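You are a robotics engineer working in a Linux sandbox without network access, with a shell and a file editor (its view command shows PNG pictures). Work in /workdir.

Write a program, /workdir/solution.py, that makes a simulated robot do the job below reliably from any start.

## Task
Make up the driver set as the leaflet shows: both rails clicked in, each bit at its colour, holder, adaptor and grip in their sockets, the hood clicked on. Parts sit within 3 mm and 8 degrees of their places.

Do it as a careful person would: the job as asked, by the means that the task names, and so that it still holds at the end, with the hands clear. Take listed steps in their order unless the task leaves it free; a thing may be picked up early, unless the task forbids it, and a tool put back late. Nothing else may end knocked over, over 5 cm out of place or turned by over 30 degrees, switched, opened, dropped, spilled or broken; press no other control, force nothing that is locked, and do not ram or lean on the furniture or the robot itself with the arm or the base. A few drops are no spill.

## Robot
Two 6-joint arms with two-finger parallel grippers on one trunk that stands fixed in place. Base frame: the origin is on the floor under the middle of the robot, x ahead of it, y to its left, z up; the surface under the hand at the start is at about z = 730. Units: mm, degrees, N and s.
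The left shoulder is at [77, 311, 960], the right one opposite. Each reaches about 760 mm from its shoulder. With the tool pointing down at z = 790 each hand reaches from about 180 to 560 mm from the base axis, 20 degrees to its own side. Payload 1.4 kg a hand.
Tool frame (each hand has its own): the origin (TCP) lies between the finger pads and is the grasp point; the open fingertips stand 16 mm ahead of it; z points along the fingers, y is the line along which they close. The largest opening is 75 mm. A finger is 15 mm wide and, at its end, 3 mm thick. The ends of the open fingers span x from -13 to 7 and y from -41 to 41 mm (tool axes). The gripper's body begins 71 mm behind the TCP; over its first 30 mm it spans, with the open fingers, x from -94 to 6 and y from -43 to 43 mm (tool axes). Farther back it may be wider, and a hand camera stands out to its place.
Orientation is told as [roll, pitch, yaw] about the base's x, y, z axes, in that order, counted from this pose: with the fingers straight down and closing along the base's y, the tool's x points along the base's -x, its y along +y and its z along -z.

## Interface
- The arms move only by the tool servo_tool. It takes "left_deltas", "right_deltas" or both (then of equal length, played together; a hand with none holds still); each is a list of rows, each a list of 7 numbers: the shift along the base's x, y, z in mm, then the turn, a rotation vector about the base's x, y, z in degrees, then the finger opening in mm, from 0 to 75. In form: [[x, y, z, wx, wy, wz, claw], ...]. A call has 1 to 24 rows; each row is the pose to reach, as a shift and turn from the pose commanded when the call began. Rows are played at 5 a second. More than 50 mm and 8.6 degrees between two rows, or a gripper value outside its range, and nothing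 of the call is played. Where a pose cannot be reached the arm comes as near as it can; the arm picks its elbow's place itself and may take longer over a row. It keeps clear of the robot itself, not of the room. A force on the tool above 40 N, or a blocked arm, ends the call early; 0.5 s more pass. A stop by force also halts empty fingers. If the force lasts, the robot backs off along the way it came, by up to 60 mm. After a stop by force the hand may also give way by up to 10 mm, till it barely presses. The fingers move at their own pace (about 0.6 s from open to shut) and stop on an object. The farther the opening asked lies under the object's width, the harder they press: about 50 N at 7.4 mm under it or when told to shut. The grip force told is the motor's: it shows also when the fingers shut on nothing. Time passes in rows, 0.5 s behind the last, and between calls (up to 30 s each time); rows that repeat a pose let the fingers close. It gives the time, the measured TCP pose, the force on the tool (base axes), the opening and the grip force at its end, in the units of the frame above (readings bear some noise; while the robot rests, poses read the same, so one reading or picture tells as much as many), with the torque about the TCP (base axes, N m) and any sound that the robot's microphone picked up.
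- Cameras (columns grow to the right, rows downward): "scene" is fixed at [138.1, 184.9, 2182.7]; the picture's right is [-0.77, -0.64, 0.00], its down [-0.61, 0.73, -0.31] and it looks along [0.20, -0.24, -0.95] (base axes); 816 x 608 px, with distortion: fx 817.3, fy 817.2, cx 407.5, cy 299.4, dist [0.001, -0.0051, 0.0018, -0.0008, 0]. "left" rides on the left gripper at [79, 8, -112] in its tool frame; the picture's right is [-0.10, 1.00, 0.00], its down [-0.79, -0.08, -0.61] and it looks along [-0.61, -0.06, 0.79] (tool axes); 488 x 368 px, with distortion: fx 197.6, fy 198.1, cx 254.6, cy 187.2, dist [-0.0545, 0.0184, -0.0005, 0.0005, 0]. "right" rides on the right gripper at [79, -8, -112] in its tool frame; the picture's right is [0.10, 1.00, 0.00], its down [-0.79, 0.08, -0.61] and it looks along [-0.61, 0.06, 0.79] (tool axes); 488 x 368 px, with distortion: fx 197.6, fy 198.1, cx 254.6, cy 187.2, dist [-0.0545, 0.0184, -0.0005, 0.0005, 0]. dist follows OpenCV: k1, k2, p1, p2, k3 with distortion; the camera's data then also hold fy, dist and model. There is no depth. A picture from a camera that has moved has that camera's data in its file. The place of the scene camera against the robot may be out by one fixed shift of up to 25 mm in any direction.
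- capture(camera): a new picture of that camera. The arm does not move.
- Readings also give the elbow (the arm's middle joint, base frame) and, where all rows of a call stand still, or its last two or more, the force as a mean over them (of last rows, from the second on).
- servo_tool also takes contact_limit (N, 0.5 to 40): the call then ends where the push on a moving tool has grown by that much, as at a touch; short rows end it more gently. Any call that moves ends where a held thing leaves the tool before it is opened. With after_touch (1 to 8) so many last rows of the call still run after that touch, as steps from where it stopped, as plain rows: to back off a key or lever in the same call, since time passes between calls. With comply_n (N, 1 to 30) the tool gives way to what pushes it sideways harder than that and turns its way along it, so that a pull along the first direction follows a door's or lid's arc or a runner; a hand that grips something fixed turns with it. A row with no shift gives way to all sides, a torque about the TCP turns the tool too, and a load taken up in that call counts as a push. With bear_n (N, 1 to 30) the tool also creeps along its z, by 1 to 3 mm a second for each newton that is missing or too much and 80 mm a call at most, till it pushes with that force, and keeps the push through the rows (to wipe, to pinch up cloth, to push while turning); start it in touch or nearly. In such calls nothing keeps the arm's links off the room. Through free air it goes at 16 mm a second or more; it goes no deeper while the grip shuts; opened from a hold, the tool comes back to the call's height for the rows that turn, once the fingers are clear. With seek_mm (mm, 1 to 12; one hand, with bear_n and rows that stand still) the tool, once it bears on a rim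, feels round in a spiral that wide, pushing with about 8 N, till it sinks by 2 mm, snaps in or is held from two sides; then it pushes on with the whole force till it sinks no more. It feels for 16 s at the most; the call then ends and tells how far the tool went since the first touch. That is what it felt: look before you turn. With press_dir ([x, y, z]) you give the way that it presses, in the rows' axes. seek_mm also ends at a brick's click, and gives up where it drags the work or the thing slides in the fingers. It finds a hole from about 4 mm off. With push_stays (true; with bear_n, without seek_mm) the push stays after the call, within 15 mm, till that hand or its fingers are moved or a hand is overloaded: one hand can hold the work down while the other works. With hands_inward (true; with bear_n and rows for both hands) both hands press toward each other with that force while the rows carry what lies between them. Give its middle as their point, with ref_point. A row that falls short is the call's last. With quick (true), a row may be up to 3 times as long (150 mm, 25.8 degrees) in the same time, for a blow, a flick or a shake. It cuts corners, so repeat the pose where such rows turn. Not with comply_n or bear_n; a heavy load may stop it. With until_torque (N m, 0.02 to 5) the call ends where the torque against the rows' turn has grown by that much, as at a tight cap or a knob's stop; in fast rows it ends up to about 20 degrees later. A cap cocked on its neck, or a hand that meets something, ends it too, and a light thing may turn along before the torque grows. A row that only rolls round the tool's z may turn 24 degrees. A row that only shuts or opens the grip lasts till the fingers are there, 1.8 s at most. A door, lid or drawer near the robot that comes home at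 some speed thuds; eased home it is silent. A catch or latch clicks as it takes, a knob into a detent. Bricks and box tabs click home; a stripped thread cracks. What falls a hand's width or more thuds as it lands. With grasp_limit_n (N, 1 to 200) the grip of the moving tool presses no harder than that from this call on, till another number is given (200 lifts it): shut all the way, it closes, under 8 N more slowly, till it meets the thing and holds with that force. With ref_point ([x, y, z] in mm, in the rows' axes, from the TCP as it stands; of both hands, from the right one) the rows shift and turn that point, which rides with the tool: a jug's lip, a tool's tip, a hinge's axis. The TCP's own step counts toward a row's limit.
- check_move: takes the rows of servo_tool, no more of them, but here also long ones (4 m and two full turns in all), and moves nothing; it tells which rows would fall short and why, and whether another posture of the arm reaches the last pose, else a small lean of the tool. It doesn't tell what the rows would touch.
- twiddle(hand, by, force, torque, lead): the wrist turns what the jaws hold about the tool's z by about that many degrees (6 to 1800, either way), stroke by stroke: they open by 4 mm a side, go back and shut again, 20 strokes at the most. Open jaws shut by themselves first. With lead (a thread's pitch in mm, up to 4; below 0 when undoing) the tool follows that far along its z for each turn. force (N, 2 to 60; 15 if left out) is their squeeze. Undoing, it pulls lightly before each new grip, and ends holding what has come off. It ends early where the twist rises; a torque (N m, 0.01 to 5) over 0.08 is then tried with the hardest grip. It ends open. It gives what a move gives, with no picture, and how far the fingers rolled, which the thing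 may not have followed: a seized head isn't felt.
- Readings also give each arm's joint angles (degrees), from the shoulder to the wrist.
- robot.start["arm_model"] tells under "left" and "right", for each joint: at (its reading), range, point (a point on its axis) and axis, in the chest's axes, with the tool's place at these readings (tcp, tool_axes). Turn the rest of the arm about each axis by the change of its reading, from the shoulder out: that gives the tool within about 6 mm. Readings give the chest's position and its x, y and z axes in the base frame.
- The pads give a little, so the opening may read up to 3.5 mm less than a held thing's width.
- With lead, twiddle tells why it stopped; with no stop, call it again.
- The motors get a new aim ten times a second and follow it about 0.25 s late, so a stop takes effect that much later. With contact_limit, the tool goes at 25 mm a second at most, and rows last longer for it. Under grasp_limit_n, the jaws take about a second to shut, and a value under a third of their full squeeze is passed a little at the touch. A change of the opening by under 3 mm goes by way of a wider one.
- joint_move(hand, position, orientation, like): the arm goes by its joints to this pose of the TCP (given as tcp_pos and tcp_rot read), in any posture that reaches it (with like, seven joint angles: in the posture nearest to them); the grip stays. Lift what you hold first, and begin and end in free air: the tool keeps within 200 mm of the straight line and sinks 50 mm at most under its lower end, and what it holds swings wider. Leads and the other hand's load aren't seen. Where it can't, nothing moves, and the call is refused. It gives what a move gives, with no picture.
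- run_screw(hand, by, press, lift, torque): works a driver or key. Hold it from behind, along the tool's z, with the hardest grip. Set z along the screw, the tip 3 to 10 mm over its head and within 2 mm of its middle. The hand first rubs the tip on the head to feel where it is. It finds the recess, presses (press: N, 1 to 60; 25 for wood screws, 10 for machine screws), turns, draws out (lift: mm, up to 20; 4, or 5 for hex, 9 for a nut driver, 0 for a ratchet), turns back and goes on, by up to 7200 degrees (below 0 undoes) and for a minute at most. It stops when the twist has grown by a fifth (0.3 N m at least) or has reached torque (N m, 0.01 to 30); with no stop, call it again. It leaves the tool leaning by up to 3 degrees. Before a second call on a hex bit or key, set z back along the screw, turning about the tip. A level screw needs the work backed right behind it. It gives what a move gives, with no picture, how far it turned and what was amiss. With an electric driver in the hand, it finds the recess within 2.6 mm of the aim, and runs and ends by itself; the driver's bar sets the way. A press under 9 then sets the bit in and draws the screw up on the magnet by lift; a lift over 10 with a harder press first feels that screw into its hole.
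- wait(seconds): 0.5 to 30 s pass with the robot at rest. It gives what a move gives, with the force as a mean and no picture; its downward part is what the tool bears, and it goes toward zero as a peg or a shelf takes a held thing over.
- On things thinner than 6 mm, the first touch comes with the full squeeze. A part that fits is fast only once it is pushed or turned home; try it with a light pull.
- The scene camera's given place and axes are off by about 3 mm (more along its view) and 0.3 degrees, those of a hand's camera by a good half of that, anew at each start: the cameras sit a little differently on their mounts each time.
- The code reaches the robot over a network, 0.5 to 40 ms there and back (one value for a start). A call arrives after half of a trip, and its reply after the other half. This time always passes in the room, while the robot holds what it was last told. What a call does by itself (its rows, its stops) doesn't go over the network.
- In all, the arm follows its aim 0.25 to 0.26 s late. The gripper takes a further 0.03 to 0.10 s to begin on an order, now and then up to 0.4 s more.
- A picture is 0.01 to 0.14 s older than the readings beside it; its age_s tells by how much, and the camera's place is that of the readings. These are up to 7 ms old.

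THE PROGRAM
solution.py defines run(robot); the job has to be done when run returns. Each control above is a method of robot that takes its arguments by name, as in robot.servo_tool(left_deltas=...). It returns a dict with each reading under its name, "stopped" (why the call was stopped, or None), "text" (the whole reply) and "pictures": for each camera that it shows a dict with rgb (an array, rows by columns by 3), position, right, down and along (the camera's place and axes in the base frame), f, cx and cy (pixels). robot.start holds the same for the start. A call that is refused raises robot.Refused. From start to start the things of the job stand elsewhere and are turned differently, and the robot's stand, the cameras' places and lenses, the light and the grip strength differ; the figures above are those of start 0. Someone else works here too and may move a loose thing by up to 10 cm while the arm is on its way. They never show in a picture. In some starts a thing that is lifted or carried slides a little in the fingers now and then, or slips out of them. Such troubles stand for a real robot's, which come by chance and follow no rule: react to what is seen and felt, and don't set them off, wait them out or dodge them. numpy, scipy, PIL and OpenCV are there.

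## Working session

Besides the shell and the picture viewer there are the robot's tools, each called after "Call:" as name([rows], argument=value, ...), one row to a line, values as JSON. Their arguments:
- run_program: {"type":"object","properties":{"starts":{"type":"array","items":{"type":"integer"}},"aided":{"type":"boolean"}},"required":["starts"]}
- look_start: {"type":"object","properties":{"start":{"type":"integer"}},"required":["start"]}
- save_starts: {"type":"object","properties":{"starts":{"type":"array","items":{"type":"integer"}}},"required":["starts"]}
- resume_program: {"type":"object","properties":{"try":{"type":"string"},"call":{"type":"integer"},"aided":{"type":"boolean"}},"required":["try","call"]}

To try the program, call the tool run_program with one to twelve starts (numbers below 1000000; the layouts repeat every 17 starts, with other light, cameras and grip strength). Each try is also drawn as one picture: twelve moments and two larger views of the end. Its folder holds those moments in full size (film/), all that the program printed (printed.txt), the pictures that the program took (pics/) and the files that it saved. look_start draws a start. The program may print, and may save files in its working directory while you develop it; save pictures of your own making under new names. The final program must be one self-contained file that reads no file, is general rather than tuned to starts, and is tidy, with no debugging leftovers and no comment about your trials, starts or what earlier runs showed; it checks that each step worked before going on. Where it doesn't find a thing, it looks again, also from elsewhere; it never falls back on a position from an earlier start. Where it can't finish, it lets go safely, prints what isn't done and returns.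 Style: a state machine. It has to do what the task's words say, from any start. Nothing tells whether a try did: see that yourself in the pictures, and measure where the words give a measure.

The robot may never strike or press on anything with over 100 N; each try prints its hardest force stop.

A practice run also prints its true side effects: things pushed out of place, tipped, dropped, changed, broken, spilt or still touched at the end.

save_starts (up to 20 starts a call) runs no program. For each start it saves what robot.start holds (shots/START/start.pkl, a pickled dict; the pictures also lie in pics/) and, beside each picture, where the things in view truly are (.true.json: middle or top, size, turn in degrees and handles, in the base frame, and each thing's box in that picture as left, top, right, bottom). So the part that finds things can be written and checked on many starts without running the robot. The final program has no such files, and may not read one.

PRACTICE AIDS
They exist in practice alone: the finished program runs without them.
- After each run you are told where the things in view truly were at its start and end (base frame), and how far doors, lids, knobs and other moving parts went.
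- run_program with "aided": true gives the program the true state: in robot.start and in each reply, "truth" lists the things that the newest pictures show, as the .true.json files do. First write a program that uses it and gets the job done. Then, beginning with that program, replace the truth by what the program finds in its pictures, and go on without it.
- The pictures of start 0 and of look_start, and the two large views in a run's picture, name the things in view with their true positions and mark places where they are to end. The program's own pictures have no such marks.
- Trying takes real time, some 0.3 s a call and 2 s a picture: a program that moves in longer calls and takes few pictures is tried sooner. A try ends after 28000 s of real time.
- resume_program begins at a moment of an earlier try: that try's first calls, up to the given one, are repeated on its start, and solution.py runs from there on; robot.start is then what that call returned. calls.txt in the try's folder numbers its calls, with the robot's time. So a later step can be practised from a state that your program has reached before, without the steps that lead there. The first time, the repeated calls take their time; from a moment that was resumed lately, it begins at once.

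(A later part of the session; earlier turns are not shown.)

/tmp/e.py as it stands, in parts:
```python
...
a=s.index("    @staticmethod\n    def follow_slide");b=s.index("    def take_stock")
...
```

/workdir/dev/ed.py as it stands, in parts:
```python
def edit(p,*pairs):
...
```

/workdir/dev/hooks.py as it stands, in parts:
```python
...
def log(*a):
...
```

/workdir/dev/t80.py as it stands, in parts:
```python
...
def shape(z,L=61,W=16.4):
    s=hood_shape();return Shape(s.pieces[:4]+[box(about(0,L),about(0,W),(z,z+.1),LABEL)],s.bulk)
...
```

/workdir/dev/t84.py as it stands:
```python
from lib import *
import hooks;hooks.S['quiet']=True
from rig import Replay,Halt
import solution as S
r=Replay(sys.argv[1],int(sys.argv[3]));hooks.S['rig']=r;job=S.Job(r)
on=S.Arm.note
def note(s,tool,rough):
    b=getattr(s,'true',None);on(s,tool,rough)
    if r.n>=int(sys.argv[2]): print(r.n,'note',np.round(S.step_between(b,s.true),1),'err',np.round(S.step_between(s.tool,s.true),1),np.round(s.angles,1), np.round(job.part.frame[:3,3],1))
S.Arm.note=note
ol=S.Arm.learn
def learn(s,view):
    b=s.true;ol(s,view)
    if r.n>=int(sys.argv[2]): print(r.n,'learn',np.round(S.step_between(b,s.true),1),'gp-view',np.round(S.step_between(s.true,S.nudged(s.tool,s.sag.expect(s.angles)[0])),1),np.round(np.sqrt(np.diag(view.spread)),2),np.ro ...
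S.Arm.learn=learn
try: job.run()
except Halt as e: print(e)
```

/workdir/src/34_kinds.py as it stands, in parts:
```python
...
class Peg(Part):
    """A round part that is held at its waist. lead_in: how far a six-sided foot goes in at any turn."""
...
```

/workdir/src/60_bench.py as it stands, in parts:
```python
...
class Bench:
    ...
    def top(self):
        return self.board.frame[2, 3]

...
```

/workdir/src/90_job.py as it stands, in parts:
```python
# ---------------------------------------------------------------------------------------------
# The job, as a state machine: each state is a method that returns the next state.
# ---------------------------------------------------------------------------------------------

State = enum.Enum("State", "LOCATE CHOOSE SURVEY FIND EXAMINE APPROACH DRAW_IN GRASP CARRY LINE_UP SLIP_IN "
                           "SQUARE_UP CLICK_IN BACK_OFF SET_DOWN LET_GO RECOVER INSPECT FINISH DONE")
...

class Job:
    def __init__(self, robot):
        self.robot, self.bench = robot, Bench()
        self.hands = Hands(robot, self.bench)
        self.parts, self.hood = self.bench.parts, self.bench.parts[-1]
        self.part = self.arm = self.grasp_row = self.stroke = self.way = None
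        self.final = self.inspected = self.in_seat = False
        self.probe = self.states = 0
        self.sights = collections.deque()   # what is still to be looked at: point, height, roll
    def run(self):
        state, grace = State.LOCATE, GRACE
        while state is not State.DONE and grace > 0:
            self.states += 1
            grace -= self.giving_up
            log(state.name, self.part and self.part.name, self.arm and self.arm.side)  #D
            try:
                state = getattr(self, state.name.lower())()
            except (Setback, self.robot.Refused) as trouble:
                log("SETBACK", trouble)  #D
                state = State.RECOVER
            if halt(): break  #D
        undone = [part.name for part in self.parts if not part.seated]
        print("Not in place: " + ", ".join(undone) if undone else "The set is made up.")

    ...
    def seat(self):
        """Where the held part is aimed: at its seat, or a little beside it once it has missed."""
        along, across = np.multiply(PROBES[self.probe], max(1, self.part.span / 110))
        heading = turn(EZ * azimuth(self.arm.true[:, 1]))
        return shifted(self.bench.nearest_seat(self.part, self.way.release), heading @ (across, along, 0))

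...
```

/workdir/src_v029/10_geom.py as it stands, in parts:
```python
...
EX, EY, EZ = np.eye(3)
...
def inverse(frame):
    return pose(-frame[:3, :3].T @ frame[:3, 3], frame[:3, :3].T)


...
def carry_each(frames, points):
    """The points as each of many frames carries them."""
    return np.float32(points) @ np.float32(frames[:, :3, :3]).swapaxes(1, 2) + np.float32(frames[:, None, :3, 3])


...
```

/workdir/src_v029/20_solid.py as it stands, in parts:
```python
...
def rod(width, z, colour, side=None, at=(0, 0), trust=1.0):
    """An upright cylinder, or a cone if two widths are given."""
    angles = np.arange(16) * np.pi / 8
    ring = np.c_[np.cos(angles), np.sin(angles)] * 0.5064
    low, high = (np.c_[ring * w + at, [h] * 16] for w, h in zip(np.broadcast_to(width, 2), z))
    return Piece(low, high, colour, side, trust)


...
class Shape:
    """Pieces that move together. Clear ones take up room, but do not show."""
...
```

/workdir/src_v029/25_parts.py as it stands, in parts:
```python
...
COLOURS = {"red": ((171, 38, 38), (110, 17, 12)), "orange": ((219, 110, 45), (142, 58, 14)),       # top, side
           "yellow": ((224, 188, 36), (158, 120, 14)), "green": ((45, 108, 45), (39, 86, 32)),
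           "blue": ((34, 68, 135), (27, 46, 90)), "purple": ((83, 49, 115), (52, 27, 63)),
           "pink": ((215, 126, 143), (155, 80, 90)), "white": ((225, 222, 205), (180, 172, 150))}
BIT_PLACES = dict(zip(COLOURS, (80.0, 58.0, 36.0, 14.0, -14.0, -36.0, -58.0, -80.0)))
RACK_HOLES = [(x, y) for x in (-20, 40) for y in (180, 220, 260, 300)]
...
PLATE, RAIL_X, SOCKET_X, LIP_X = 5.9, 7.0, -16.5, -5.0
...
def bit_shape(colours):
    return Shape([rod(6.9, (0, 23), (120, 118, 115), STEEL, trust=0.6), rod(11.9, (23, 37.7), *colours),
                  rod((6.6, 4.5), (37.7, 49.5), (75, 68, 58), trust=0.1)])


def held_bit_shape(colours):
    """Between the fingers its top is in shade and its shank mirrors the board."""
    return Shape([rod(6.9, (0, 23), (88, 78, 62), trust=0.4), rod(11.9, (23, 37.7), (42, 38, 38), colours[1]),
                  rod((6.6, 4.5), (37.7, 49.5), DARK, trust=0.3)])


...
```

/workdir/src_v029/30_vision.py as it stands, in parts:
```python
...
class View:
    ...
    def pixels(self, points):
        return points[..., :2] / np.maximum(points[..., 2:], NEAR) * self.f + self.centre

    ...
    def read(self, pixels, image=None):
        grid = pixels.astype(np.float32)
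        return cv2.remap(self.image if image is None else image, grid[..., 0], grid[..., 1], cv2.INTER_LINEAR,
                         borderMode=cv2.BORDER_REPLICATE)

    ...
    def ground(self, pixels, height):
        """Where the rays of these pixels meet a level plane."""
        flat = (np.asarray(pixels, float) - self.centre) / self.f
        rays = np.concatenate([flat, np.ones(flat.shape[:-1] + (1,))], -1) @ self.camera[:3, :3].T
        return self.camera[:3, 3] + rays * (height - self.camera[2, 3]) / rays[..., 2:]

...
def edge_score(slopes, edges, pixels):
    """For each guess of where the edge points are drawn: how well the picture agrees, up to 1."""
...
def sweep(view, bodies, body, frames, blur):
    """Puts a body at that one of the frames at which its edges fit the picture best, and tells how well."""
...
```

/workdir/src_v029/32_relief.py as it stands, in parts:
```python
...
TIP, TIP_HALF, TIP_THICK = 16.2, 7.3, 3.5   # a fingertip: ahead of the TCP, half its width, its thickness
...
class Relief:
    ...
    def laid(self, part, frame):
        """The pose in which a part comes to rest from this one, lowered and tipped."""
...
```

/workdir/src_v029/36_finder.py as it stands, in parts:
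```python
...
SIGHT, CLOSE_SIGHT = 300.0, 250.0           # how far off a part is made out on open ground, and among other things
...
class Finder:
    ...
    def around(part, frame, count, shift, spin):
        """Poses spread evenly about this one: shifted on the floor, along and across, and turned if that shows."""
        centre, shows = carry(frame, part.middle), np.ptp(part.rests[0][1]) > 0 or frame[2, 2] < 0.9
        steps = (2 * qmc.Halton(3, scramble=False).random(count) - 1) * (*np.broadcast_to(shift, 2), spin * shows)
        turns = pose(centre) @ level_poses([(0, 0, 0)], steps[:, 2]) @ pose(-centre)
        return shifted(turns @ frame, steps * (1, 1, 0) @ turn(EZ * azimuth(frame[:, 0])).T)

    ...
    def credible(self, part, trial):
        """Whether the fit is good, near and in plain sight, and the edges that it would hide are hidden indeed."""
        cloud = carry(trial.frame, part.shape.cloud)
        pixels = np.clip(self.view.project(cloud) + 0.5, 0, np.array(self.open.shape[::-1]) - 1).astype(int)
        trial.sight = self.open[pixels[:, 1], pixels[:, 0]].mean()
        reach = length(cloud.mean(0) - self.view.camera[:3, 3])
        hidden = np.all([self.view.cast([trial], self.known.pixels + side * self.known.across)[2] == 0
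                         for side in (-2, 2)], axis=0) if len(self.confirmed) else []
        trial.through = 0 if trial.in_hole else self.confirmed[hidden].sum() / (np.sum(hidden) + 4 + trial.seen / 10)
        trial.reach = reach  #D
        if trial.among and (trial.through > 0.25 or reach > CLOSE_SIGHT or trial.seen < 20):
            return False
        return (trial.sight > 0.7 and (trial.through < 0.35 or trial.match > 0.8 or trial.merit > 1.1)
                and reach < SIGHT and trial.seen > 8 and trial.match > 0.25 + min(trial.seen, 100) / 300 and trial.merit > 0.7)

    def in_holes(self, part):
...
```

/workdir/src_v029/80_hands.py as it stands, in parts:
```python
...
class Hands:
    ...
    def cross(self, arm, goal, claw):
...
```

```bash
cd /workdir; cat src/10_geom.py src/20_solid.py; sed -n 1,76p src/30_vision.py; cat src/40_chain.py
```

```text
import collections
import copy
import enum
import functools
import itertools

import cv2
import numpy as np
from scipy.linalg import block_diag
from scipy.optimize import linprog
from scipy.spatial.transform import Rotation
from scipy.stats import qmc

# ---------------------------------------------------------------------------------------------
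# Geometry. Poses are 4 x 4 matrices; lengths are in mm and angles in degrees.
# ---------------------------------------------------------------------------------------------

EX, EY, EZ = np.eye(3)
TOOL_DOWN = np.diag([-1.0, 1.0, -1.0])


def turn(vector):
    return cv2.Rodrigues(np.radians(np.asarray(vector, float)))[0]


def turn_of(matrix):
    return np.degrees(Rotation.from_matrix(matrix).as_rotvec())


def pose(place=(0, 0, 0), axes=None):
    out = np.eye(4)
    out[:3, 3] = place
    if axes is not None:
        out[:3, :3] = axes
    return out


def inverse(frame):
    return pose(-frame[:3, :3].T @ frame[:3, 3], frame[:3, :3].T)


def carry(frame, points):
    return np.asarray(points, float) @ frame[:3, :3].T + frame[:3, 3]


def carry_each(frames, points):
    """The points as each of many frames carries them."""
    return np.float32(points) @ np.float32(frames[:, :3, :3]).swapaxes(1, 2) + np.float32(frames[:, None, :3, 3])


def shifted(frames, shift):
    out = np.array(frames)
    out[..., :3, 3] += shift
    return out


def level_poses(places, headings):
    """Every heading at every place."""
    turns = np.array([pose(axes=turn(EZ * heading)) for heading in headings])
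    return shifted(np.tile(turns, (len(places), 1, 1)), np.repeat(places, len(turns), axis=0))


def lattice(*ranges):
    return np.stack(np.meshgrid(*ranges, indexing="ij"), -1).reshape(-1, len(ranges)).astype(float)


def nudged(frame, step):
    """The frame shifted by step[:3] and turned about its own origin by step[3:], in base axes."""
    return pose(frame[:3, 3] + step[:3], turn(step[3:]) @ frame[:3, :3])


def step_between(start, end):
    return np.r_[end[:3, 3] - start[:3, 3], turn_of(end[:3, :3] @ start[:3, :3].T)]


def length(vector):
    return float(np.linalg.norm(vector))


def unit(vector):
    return vector / np.maximum(np.linalg.norm(vector, axis=-1, keepdims=True), 1e-9)


def azimuth(vector):
    return float(np.degrees(np.arctan2(vector[1], vector[0])))


def angle_between(a, b):
    return float(np.degrees(np.arccos(np.clip(unit(a) @ unit(b), -1, 1))))


def tool_axes(heading, lean, roll=0.0):
    """A tool that leans forward along the heading and is then rolled about its fingers."""
    return turn(EZ * heading) @ turn(-EY * lean) @ turn(EZ * roll) @ TOOL_DOWN


# ---------------------------------------------------------------------------------------------
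# Solid models: everything is made of convex pieces of one colour each.
# ---------------------------------------------------------------------------------------------

class Piece:
    """A convex solid between two rings of corners, with the colours that its faces show upward and sideways.
    The edges of a piece of trust 0 are not used."""

    def __init__(self, low, high, colour, side=None, trust=1.0):
        low, high = np.asarray(low, float), np.asarray(high, float)
        count = len(low)
        self.corners = np.vstack([low, high])
        self.trust = trust
        here, ahead = np.arange(count), np.roll(np.arange(count), -1)
        walls = np.cross(high[ahead] - low, high - low[ahead])
        caps = [np.cross(ring - ring.mean(0), ring[ahead] - ring.mean(0)).sum(0) for ring in (low, high)]
        normals = unit(np.vstack([walls, caps]))
        centres = np.vstack([(low + high + low[ahead] + high[ahead]) / 4, low.mean(0), high.mean(0)])
        outward = np.sign(np.sum(normals * (centres - self.corners.mean(0)), axis=1))
        self.normals = normals * outward[:, None]
        self.offsets = np.sum(self.normals * centres, axis=1)
        self.colours = np.array([colour if side is None else side, colour], float)
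        self.ends = np.vstack([np.c_[here, ahead], np.c_[here, ahead] + count, np.c_[ahead, ahead + count]])
        self.faces = np.vstack([np.c_[here, np.full(count, count)], np.c_[here, np.full(count, count + 1)],
                                np.c_[here, ahead]])
        self.sharp = np.r_[np.ones(2 * count, bool), np.full(count, count < 9)]

    def samples(self):
        """Points well inside, the more the larger the piece looks."""
        low, high = self.corners.min(0), self.corners.max(0)
        rim = np.minimum(1.6, (high - low) / 2.1)
        points = low + rim + (high - low - 2 * rim) * qmc.Halton(3, scramble=False).random(120)[1:]
        inside = (points @ self.normals.T < self.offsets - 0.8 * np.abs(self.normals) @ rim).all(1)
        return points[inside][:int(min(np.prod(np.sort(high - low)[1:]) / 14, 40))]


def box(x, y, z, colour, side=None, trust=1.0):
    ring = np.array([(x[0], y[0]), (x[1], y[0]), (x[1], y[1]), (x[0], y[1])], float)
    return Piece(np.c_[ring, [z[0]] * 4], np.c_[ring, [z[1]] * 4], colour, side, trust)


def rod(width, z, colour, side=None, at=(0, 0), trust=1.0):
    """An upright cylinder, or a cone if two widths are given."""
    angles = np.arange(16) * np.pi / 8
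    ring = np.c_[np.cos(angles), np.sin(angles)] * 0.5064
    low, high = (np.c_[ring * w + at, [h] * 16] for w, h in zip(np.broadcast_to(width, 2), z))
    return Piece(low, high, colour, side, trust)


def hexagon(flats, z, colour, side=None, at=(0, 0), trust=1.0, corner=0.0):
    """An upright hexagonal prism with a corner in the given direction."""
    angles = np.radians(np.arange(6) * 60 + corner)
    ring = np.c_[np.cos(angles), np.sin(angles)] * flats / np.sqrt(3) + at
    return Piece(np.c_[ring, [z[0]] * 6], np.c_[ring, [z[1]] * 6], colour, side, trust)


def about(middle, size):
    return middle - size / 2, middle + size / 2


class Shape:
    """Pieces that move together. Clear ones take up room, but do not show."""

    def __init__(self, pieces, clear=()):
        self.pieces, self.bulk = pieces, pieces + list(clear)
        first_face = np.cumsum([0] + [len(p.normals) for p in pieces])
        self.first_corner = np.cumsum([0] + [len(p.corners) for p in pieces])[:-1]
        self.corners = np.vstack([p.corners for p in pieces])
        self.normals = np.vstack([p.normals for p in pieces])
        self.offsets = np.concatenate([p.offsets for p in pieces])
        self.ends = np.vstack([p.corners[p.ends] for p in pieces])
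        self.faces = np.vstack([p.faces + first for p, first in zip(pieces, first_face)])
        self.sharp = np.concatenate([p.sharp for p in pieces])
        self.trust = np.concatenate([np.full(len(p.ends), p.trust) for p in pieces])

    def edge_points(self, spacing):
        points = np.vstack([np.linspace(a, b, int(length(b - a) / spacing) + 2)
                            for piece in self.bulk for a, b in piece.corners[piece.ends]])
        return points[np.unique(np.floor(points / (0.75 * spacing)), axis=0, return_index=True)[1]]

    def cloud(self):
        """Points for finding out what the shape would run into."""
        return self.edge_points(8.0)

    def skin(self):
        """Closer points, for finding out how it would lie."""
        return self.edge_points(2.0)


class Body:
    """A shape at a pose. play: how far the pose may be out (x, y, z, then turns); None if fixed."""

    def __init__(self, shape, frame, play=None, on_hand=False, used=True):
        self.shape, self.frame, self.play, self.on_hand, self.used = shape, frame, play, on_hand, used
        self.seen = self.match = 0.0
        self.spread = None

    def backdrop(self):
        """A stand-in that only hides what lies behind it."""
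        return Body(self.shape, self.frame, None, self.on_hand, False)


# ---------------------------------------------------------------------------------------------
# Vision: the edges of the models are matched to the edges in a picture.
# ---------------------------------------------------------------------------------------------

TAP = 0.5                                   # spacing of the readings across an edge, px
TAPS = (np.arange(16) - 7.5) * TAP
NEAR = 15.0                                 # nothing closer to a camera is looked at
GAMMA = 2.2                                 # of the cameras


def slope_filter(count, blur):
    """Takes readings across an edge to their blurred slope."""
    gaps = (np.arange(count - 1)[:, None] - np.arange(count - 1)[None, :]) * TAP
    smooth = np.exp(-0.5 * (gaps / blur) ** 2) * TAP / (blur * np.sqrt(2 * np.pi))
    return (smooth @ np.diff(np.eye(count), axis=0) / TAP).astype(np.float32)


def as_light(colours):
    """Runs of colours as amounts of light, in which a lens blurs evenly, on about their own scale."""
    level = colours.mean(axis=(-2, -1), keepdims=True) + 8
    return level / GAMMA * ((colours + 8) / level) ** GAMMA


class View:
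    """An undistorted picture. Its camera sits at mount on a carrier (a tool) whose pose is frame."""

    def __init__(self, picture, frame=None, mount=None):
        lens = np.array([[picture["f"], 0, picture["cx"]], [0, picture.get("fy", picture["f"]), picture["cy"]],
                         [0, 0, 1]])
        rows, columns = picture["rgb"].shape[:2]
        self.f, self.centre = float(picture["f"]), np.array([picture["cx"] + 16.0, picture["cy"] + 12.0])
        plain = np.array([[self.f, 0, self.centre[0]], [0, self.f, self.centre[1]], [0, 0, 1]])
        mx, my = cv2.initUndistortRectifyMap(lens, np.asarray(picture.get("dist", np.zeros(5)), float), None,
                                             plain, (columns + 32, rows + 24), cv2.CV_32FC1)
        self.image = cv2.remap(picture["rgb"].astype(np.float32), mx, my, cv2.INTER_CUBIC,
                               borderMode=cv2.BORDER_REPLICATE).clip(0, 255)
        self.valid = (mx > 4) & (my > 4) & (mx < columns - 5) & (my < rows - 5)
        self.frame = camera_pose(picture) if frame is None else frame
        self.mount = np.eye(4) if mount is None else mount
        self.play, self.blurred = None, {}

    @property
    def camera(self):
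        return self.frame @ self.mount

    def fixed(self):
        view = copy.copy(self)
        view.play = None
        return view

    def placing(self, body):
        """The pose of a body in the camera's frame."""
        return inverse(self.mount if body.on_hand else self.camera) @ body.frame

    def pixels(self, points):
        return points[..., :2] / np.maximum(points[..., 2:], NEAR) * self.f + self.centre

    def project(self, points):
        return self.pixels(carry(inverse(self.camera), points))

    def inside(self, pixels):
        at = np.clip(np.round(pixels), 0, np.array(self.valid.shape[::-1]) - 1).astype(int)
        return self.valid[at[..., 1], at[..., 0]]

    def read(self, pixels, image=None):
        grid = pixels.astype(np.float32)
        return cv2.remap(self.image if image is None else image, grid[..., 0], grid[..., 1], cv2.INTER_LINEAR,
                         borderMode=cv2.BORDER_REPLICATE)

    def slopes(self, blur):
        """The picture's slopes to the right and downward, scaled so that a clear edge has length 1."""
        if blur not in self.blurred:
            soft = cv2.GaussianBlur(self.image, (0, 0), blur)
            both = np.dstack([cv2.Sobel(soft, cv2.CV_32F, 1, 0), cv2.Sobel(soft, cv2.CV_32F, 0, 1)]) / 8


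# ---------------------------------------------------------------------------------------------
# Kinematics
# ---------------------------------------------------------------------------------------------

JOINTS = [0, 1, 3, 4, 5, 6]                 # the readings that belong to real joints
LEAST_FOLD = np.radians(19.0)               # an arm that is stretched farther can't be steered


def wrapped(angle):
    return (angle + 180) % 360 - 180


class Chain:
    """Kinematics of one arm: a swivel, three parallel joints and two wrist joints whose axes meet."""

    def __init__(self, start, side):
        model = start["arm_model"][side]
        chest = pose(start["chest position"], Rotation.from_matrix(np.array(start["chest axes"]).T).as_matrix())
        self.zero = np.array(model["at"])[JOINTS]
        self.low, self.high = np.array(model["range"])[JOINTS].T
        self.points = carry(chest, np.array(model["point"])[JOINTS])
        self.axes = unit(np.array(model["axis"])[JOINTS] @ chest[:3, :3].T)
        self.crosses = np.array([np.cross(np.eye(3), axis) for axis in self.axes])
        self.tool = chest @ pose(model["tcp"], Rotation.from_matrix(np.array(model["tool_axes"]).T).as_matrix())
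        self.shoulder = self.points[0]

        self.plain = np.r_[self.zero[:4], 90.0, self.zero[5]]
        tool, axes, points = self.links(self.plain)
        wrist = points[5] + axes[5] * ((points[4] - points[5]) @ axes[5])
        self.wrist = carry(inverse(tool), wrist)
        self.outward = np.cross(axes[1], EZ)
        self.bones = np.diff((np.vstack([self.shoulder, points[1:4], wrist]) @ np.c_[self.outward, EZ]) @ [1, 1j])
        self.gimbal = Rotation.from_matrix(np.c_[axes[4], axes[1], np.cross(axes[4], axes[1])]).as_matrix()
        self.from_gimbal = tool[:3, :3].T @ self.gimbal
        self.senses = np.sign([axes[0, 2], axes[5] @ self.gimbal[:, 2]])

    def links(self, angles):
        """The tool's pose, and each joint's axis and a point on it."""
        bend = np.radians(np.asarray(angles, float) - self.zero)[..., None, None]
        steps = np.zeros(bend.shape[:-2] + (4, 4))
        steps[..., :3, :3] = (np.eye(3) + np.sin(bend) * self.crosses
                              + (1 - np.cos(bend)) * (self.crosses @ self.crosses))
        steps[..., :3, 3] = self.points - np.einsum("...jab,jb->...ja", steps[..., :3, :3], self.points)
        steps[..., 3, 3] = 1
        for k in range(1, 6):
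            steps[..., k, :, :] = steps[..., k - 1, :, :] @ steps[..., k, :, :]
        axes = np.einsum("...jab,jb->...ja", steps[..., :3, :3], self.axes)
        points = np.einsum("...jab,jb->...ja", steps[..., :3, :3], self.points) + steps[..., :3, 3]
        return steps[..., 5, :, :] @ self.tool, axes, points

    def forward(self, angles):
        return self.links(angles)[0]

    def rates(self, angles, point=None):
        """How a point of the tool moves (mm) and turns (degrees) for a degree of each joint."""
        tool, axes, points = self.links(angles)
        point = tool[:3, 3] if point is None else point
        return np.vstack([np.radians(np.cross(axes, point - points)).T, axes.T])

    def solve(self, frames):
        """Joint angles for tool poses, and the room that is left: mm of reach or twice the degrees to a limit."""
        frames = np.asarray(frames, float)
        flat = frames.reshape(-1, 4, 4)
        wrist = flat[:, :3, :3] @ self.wrist + flat[:, :3, 3] - self.shoulder
        swing = np.arctan2(wrist[:, 1], wrist[:, 0]) - np.radians(azimuth(self.outward))
        back = Rotation.from_rotvec(-swing[:, None] * EZ).as_matrix()
        rest = self.gimbal.T @ back @ flat[:, :3, :3] @ self.from_gimbal
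        pitch = np.arctan2(rest[:, 0, 2], rest[:, 2, 2])
        side, roll = -np.arcsin(np.clip(rest[:, 1, 2], -1, 1)), np.arctan2(rest[:, 1, 0], rest[:, 1, 1])
        stub, upper, fore, hand = self.bones
        span = np.hypot(wrist[:, 0], wrist[:, 1]) + 1j * wrist[:, 2] - stub - hand * np.exp(-1j * pitch)
        cosine = (abs(span) ** 2 - abs(upper) ** 2 - abs(fore) ** 2) / abs(2 * upper * fore)
        fold = np.arccos(np.clip(cosine, -1, np.cos(LEAST_FOLD)))
        lift = np.angle(span) - np.angle(abs(upper) + abs(fore) * np.exp(-1j * fold))
        first, second = np.angle(upper) - lift, np.angle(fore) - (lift - fold)
        bends = np.c_[swing * self.senses[0], first, second - first, pitch - second, side, roll * self.senses[1]]
        angles = wrapped(self.plain + np.degrees(bends))
        room = np.minimum(abs(abs(upper) + abs(fore) * np.exp(1j * LEAST_FOLD)) - abs(span),
                          2 * np.minimum(angles - self.low, self.high - angles).min(1))
        return angles.reshape(frames.shape[:-2] + (6,)), room.reshape(frames.shape[:-2])
```

```bash
cd /workdir; awk 'length>120 && !/#D$/ {print FILENAME":"FNR": "$0}' src/*.py; python3 -c "import pyflakes" ; python3 -c "import pycodestyle"; python3 - <<'EOF'
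import ast,glob,collections,re
text=''.join(open(f).read() for f in sorted(glob.glob('/workdir/src/*.py')))
text=''.join(l for l in text.splitlines(True) if not l.rstrip().endswith('#D'))
t=ast.parse(text);st=collections.Counter();ld=collections.Counter()
for n in ast.walk(t):
    if isinstance(n,ast.Name): (st if isinstance(n.ctx,ast.Store) else ld)[n.id]+=1
    if isinstance(n,ast.Attribute): (st if isinstance(n.ctx,ast.Store) else ld)[n.attr]+=1
    if isinstance(n,(ast.FunctionDef,ast.ClassDef)): st[n.name]+=1
    if isinstance(n,ast.alias): st[n.asname or n.name]+=1
print([k for k in st if not ld[k]])
for f in ast.walk(t):
    if isinstance(f,ast.FunctionDef):
        s={n.id for n in ast.walk(f) if isinstance(n,ast.Name) and isinstance(n.ctx,ast.Store)}|{a.arg for a in f.args.args}
        l={n.id for n in ast.walk(f) if isinstance(n,ast.Name) and isinstance(n.ctx,ast.Load)}
        if s-l-{'_'}: print(f.name,s-l-{'_'})
EOF
```

```text
src/25_parts.py:74:     return Shape([rod(6.9, (0, 22), (120, 118, 115), (50, 38, 24)), rod(12, (22, 53), (190, 190, 190), (127, 105, 73), trust=0.15),
src/25_parts.py:79:     return Shape([rod(7, (0, 21.7), (160, 130, 45), (98, 62, 12)), rod(12.8, (21.7, 34.9), (160, 130, 45), (105, 69, 13)),
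src/30_vision.py:295:     scores = np.concatenate([edge_score(slopes, edges, view.pixels(carry_each(inverse(view.camera) @ some, edges.local)))
src/32_relief.py:69:     depths, fars, thicks = (-44.5, -12.2, 0, 10, TIP), (-60, -28.3, -17, -8.5, -TIP_HALF), (21.3, 7.3, 5, 3.6, TIP_THICK)
src/34_kinds.py:230:     parts += [Peg(name + " bit", bit_shape(COLOURS[name]), (RAIL_X, y, 8), 12, 12, 31, 3) for name, y in BIT_PLACES.items()]
src/36_finder.py:141:             sweep(self.rest, [trial], trial, np.concatenate([self.around(part, some, 20, shift / 4, spin / 4) for some in laid]), 1.5)
src/36_finder.py:146:         return np.abs(np.diff(carry_each(np.array([frame, self.ground.laid(part, frame)]), part.shape.cloud)[..., 2], axis=0)).mean()
src/36_finder.py:184:                 and reach < SIGHT and trial.seen > 8 and trial.match > 0.25 + min(trial.seen, 100) / 300 and trial.merit > 0.7)
src/36_finder.py:213:                 edges = sweep(self.rest, others + [trial], trial, self.around(part, trial.frame, count, shift, spin), 1.5)
src/60_bench.py:17:     ways = np.array([np.r_[fall, 0, 0, 0] * down, np.r_[np.cross(EY, fall), 0, 0, 0] * across, np.r_[lever, EY] * swing])
src/90_job.py:16: PROBES = [(0.3, 0), (1.6, 0), (-1.1, 0), (0.3, 0), (0.3, 1.2), (0.3, -1.2), (3, 0), (-2.6, 0)]     # along the pads, across
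['choose', 'find', 'examine', 'approach', 'draw_in', 'line_up', 'slip_in', 'square_up', 'click_in', 'back_off', 'set_down', 'let_go', 'recover', 'inspect', 'finish', '_']
resting_play {'self'}
breadth {'frame'}
resting_play {'frame'}
seats {'self'}Traceback (most recent call last):
  File "<string>", line 1, in <module>
    import pyflakes
ModuleNotFoundError: No module named 'pyflakes'
Traceback (most recent call last):
  File "<string>", line 1, in <module>
    import pycodestyle
ModuleNotFoundError: No module named 'pycodestyle'
```

```bash
cd /workdir; . dev/env.sh; cat > /tmp/e.py <<'EOF'
from ed import edit
edit('10_geom.py',('import collections\n','''"""Makes up the driver set: two rails, eight bits, holder, adaptor and grip, and the hood on top.

Solid models of the things are fitted to the hand cameras' pictures. That tells where the parts are, where the
hand truly is against the case, and how a part sits in the jaws. A planner picks hand and grasp, and puts a part
down to take it anew where one grasp does not lead to its seat. The job itself is the state machine at the end.
"""

import collections
'''))
edit('25_parts.py',
('''    return Shape([rod(6.9, (0, 22), (120, 118, 115), (50, 38, 24)), rod(12, (22, 53), (190, 190, 190), (127, 105, 73), trust=0.15),
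''','''    return Shape([rod(6.9, (0, 22), (120, 118, 115), (50, 38, 24)),
                  rod(12, (22, 53), (190, 190, 190), (127, 105, 73), trust=0.15),
'''),
('''    return Shape([rod(7, (0, 21.7), (160, 130, 45), (98, 62, 12)), rod(12.8, (21.7, 34.9), (160, 130, 45), (105, 69, 13)),
''','''    return Shape([rod(7, (0, 21.7), (160, 130, 45), (98, 62, 12)),
                  rod(12.8, (21.7, 34.9), (160, 130, 45), (105, 69, 13)),
'''))
edit('30_vision.py',
('''    scores = np.concatenate([edge_score(slopes, edges, view.pixels(carry_each(inverse(view.camera) @ some, edges.local)))
                             for some in np.array_split(frames, len(frames) // 1000 + 1)])
''','''    batches = np.array_split(inverse(view.camera) @ frames, len(frames) // 1000 + 1)
    scores = np.concatenate([edge_score(slopes, edges, view.pixels(carry_each(some, edges.local))) for some in batches])
'''))
edit('32_relief.py',
('''    depths, fars, thicks = (-44.5, -12.2, 0, 10, TIP), (-60, -28.3, -17, -8.5, -TIP_HALF), (21.3, 7.3, 5, 3.6, TIP_THICK)
''','''    depths = -44.5, -12.2, 0, 10, TIP
    fars, thicks = (-60, -28.3, -17, -8.5, -TIP_HALF), (21.3, 7.3, 5, 3.6, TIP_THICK)
'''))
edit('34_kinds.py',
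('''    parts += [Peg(name + " bit", bit_shape(COLOURS[name]), (RAIL_X, y, 8), 12, 12, 31, 3) for name, y in BIT_PLACES.items()]
    for number, (bit, colours) in enumerate(zip(parts[2:], COLOURS.values())):
        bit.rail, bit.held_shape, bit.holes, bit.racked = parts[number // 4], held_bit_shape(colours), RACK_HOLES, True
''','''    for number, (name, colours) in enumerate(COLOURS.items()):
        bit = Peg(name + " bit", bit_shape(colours), (RAIL_X, BIT_PLACES[name], 8), 12, 12, 31, 3)
        bit.rail, bit.held_shape, bit.holes, bit.racked = parts[number // 4], held_bit_shape(colours), RACK_HOLES, True
        parts.append(bit)
'''))
edit('36_finder.py',
('''            sweep(self.rest, [trial], trial, np.concatenate([self.around(part, some, 20, shift / 4, spin / 4) for some in laid]), 1.5)
''','''            frames = np.concatenate([self.around(part, some, 20, shift / 4, spin / 4) for some in laid])
            sweep(self.rest, [trial], trial, frames, 1.5)
'''),
('''        return np.abs(np.diff(carry_each(np.array([frame, self.ground.laid(part, frame)]), part.shape.cloud)[..., 2], axis=0)).mean()
''','''        here, laid = carry_each(np.array([frame, self.ground.laid(part, frame)]), part.shape.cloud)
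        return np.abs(here - laid)[:, 2].mean()
'''),
('''        return (trial.sight > 0.7 and (trial.through < 0.35 or trial.match > 0.8 or trial.merit > 1.1)
                and reach < SIGHT and trial.seen > 8 and trial.match > 0.25 + min(trial.seen, 100) / 300 and trial.merit > 0.7)
''','''        return (trial.sight > 0.7 and reach < SIGHT and trial.seen > 8
                and trial.match > 0.25 + min(trial.seen, 100) / 300 and trial.merit > 0.7
                and (trial.through < 0.35 or trial.match > 0.8 or trial.merit > 1.1))
'''),
('''                edges = sweep(self.rest, others + [trial], trial, self.around(part, trial.frame, count, shift, spin), 1.5)
''','''                nearby = self.around(part, trial.frame, count, shift, spin)
                edges = sweep(self.rest, others + [trial], trial, nearby, 1.5)
'''))
edit('60_bench.py',
('''    ways = np.array([np.r_[fall, 0, 0, 0] * down, np.r_[np.cross(EY, fall), 0, 0, 0] * across, np.r_[lever, EY] * swing])
''','''    ways = np.array([np.r_[fall, 0, 0, 0] * down, np.r_[np.cross(EY, fall), 0, 0, 0] * across,
                     np.r_[lever, EY] * swing])
'''))
s=open('/workdir/src/90_job.py').read()
a=s.index('State = enum.Enum');b=s.index('class Job:')
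edit('90_job.py',(s[a:b],'''class State(enum.Enum):
    LOCATE = "find the board"
    CHOOSE = "take up the next part"
    SURVEY = "look over the bench"
    FIND = "search for a part"
    EXAMINE = "tell which way up a rail lies"
    APPROACH = "go over the part"
    DRAW_IN = "draw a far part nearer"
    GRASP = "take the part"
    CARRY = "bring it over its place"
    LINE_UP = "set its foot in the rim"
    SLIP_IN = "let a round part into its hole"
    SQUARE_UP = "turn a six-sided foot square"
    CLICK_IN = "press a rail or the hood home"
    BACK_OFF = "lift a part that did not go in"
    SET_DOWN = "put it down to take it anew"
    LET_GO = "open the jaws and check"
    RECOVER = "get clear after a setback"
    INSPECT = "check all seats"
    FINISH = "park the hands"
    DONE = "return"


# Points on the board to look at: at first, where that shows least, and in a search of the whole table.
SURVEY = [(10, 230), (140, 80), (140, -100), (-20, -140), (110, -290), (-60, -320)]
OUTSKIRTS = [(200, 0), (30, -380)]
TOUR = [(x, y) for x in (-140, 30, 200) for y in range(-420, 421, 140)]

# Where a part that misses its place is aimed in turn: along the pads and across them.
PROBES = [(0.3, 0), (1.6, 0), (-1.1, 0), (0.3, 0), (0.3, 1.2), (0.3, -1.2), (3, 0), (-2.6, 0)]

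GRASP_WEIGHTS = np.diag([0.7, 0.7, 0.7, 0.25, 0.25, 0.15])      # how much each kind of error matters
PAD_GIVE = 1.45                             # by how much less than its width the jaws read a slim round part
HOVER = 3.0                                 # over a rim, while lining up
PRESENT, SEATED = 0.9, 2.8                  # how plainly a part has to show in its seat, and how near to it
MOST_TRIES, MOST_STATES = 24, 900           # for one part and for the job, before giving up
GRACE = 20                                  # states for putting a part down and getting clear after that


'''),
('''            except (Setback, self.robot.Refused) as trouble:
                log("SETBACK", trouble)  #D
                state = State.RECOVER
''','''            except ValueError: import traceback; log("SETBACK CRASH", traceback.format_exc()); state = State.RECOVER  #D
            except Setback as trouble: log("SETBACK", trouble); state = State.RECOVER  #D
            except self.robot.Refused as trouble: log("SETBACK refused", trouble); state = State.RECOVER  #D
            except (Setback, self.robot.Refused, ValueError):       # the last: a fit that had nothing to go by
                state = State.RECOVER
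'''),
('''# The job, as a state machine: each state is a method that returns the next state.
# ---------------------------------------------------------------------------------------------

''','''# The job, as a state machine: each state is the method of its name, which returns the next state.
# ---------------------------------------------------------------------------------------------

'''))
EOF
python3 /tmp/e.py; cd /workdir; awk 'length>120 && !/#D$/ {print FILENAME":"FNR": "$0}' src/*.py; python3 build.py; cd dev; python3 t84.py 037_start123 9999 200; grep -n "def read\|\.read(" ../src/*.py | cut -c1-140
```

```text
2565 lines
end at 200
../src/30_vision.py:67:    def read(self, pixels, image=None):
../src/30_vision.py:175:        colour = view.read(self.pixels[:, None] + line[:, None] * self.across[:, None])
../src/36_finder.py:29:    return np.median(view.read(grid)[wood], axis=0) / WOOD if wood.sum() > 30 else np.ones(3)
../src/36_finder.py:38:    shown, own, behind = (tones(colours[mine]) for colours in (view.read(grid) / gain, own, view.cast(bodies, grid)[0
../src/60_bench.py:231:    def read_ends(view, bodies, peg):
../src/60_bench.py:245:    def read_faces(view, bodies, rail):
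../src/60_bench.py:254:                steps = np.diff(np.log(view.read(pixels).mean(2) + 10)) * (1, -1, 1, -1, 1, -1)
```

```bash
cd /workdir; ls; ls src; wc -l src/*.py; cat dev/var.txt; cat dev/limit.txt; grep -n "def read" -A14 src/30_vision.py
```

```text
build.py
dev
final_v027.py
pics
runs
shots
solution.py
src
src_v016
src_v021
src_v022
src_v023
src_v024
src_v027
src_v028
src_v029
start0
v
05_dev.py
10_geom.py
20_solid.py
25_parts.py
30_vision.py
32_relief.py
34_kinds.py
36_finder.py
40_chain.py
50_arm.py
60_bench.py
70_plan.py
80_hands.py
90_job.py
     1 src/05_dev.py
   101 src/10_geom.py
   104 src/20_solid.py
   118 src/25_parts.py
   298 src/30_vision.py
   100 src/32_relief.py
   238 src/34_kinds.py
   282 src/36_finder.py
    82 src/40_chain.py
   251 src/50_arm.py
   274 src/60_bench.py
   165 src/70_plan.py
   105 src/80_hands.py
   446 src/90_job.py
  2565 total
dict()
dict(setbacks=10,calls=1500,real=3500)
67:    def read(self, pixels, image=None):
68-        grid = pixels.astype(np.float32)
69-        return cv2.remap(self.image if image is None else image, grid[..., 0], grid[..., 1], cv2.INTER_LINEAR,
70-                         borderMode=cv2.BORDER_REPLICATE)
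71-
72-    def slopes(self, blur):
73-        """The picture's slopes to the right and downward, scaled so that a clear edge has length 1."""
74-        if blur not in self.blurred:
75-            soft = cv2.GaussianBlur(self.image, (0, 0), blur)
76-            both = np.dstack([cv2.Sobel(soft, cv2.CV_32F, 1, 0), cv2.Sobel(soft, cv2.CV_32F, 0, 1)]) / 8
77-            size = np.sqrt(np.sum(both ** 2, axis=2, keepdims=True))
78-            self.blurred[blur] = both / (size + 7.0 / blur) * self.valid[..., None]
79-        return self.blurred[blur]
80-
81-    def ground(self, pixels, height):
```

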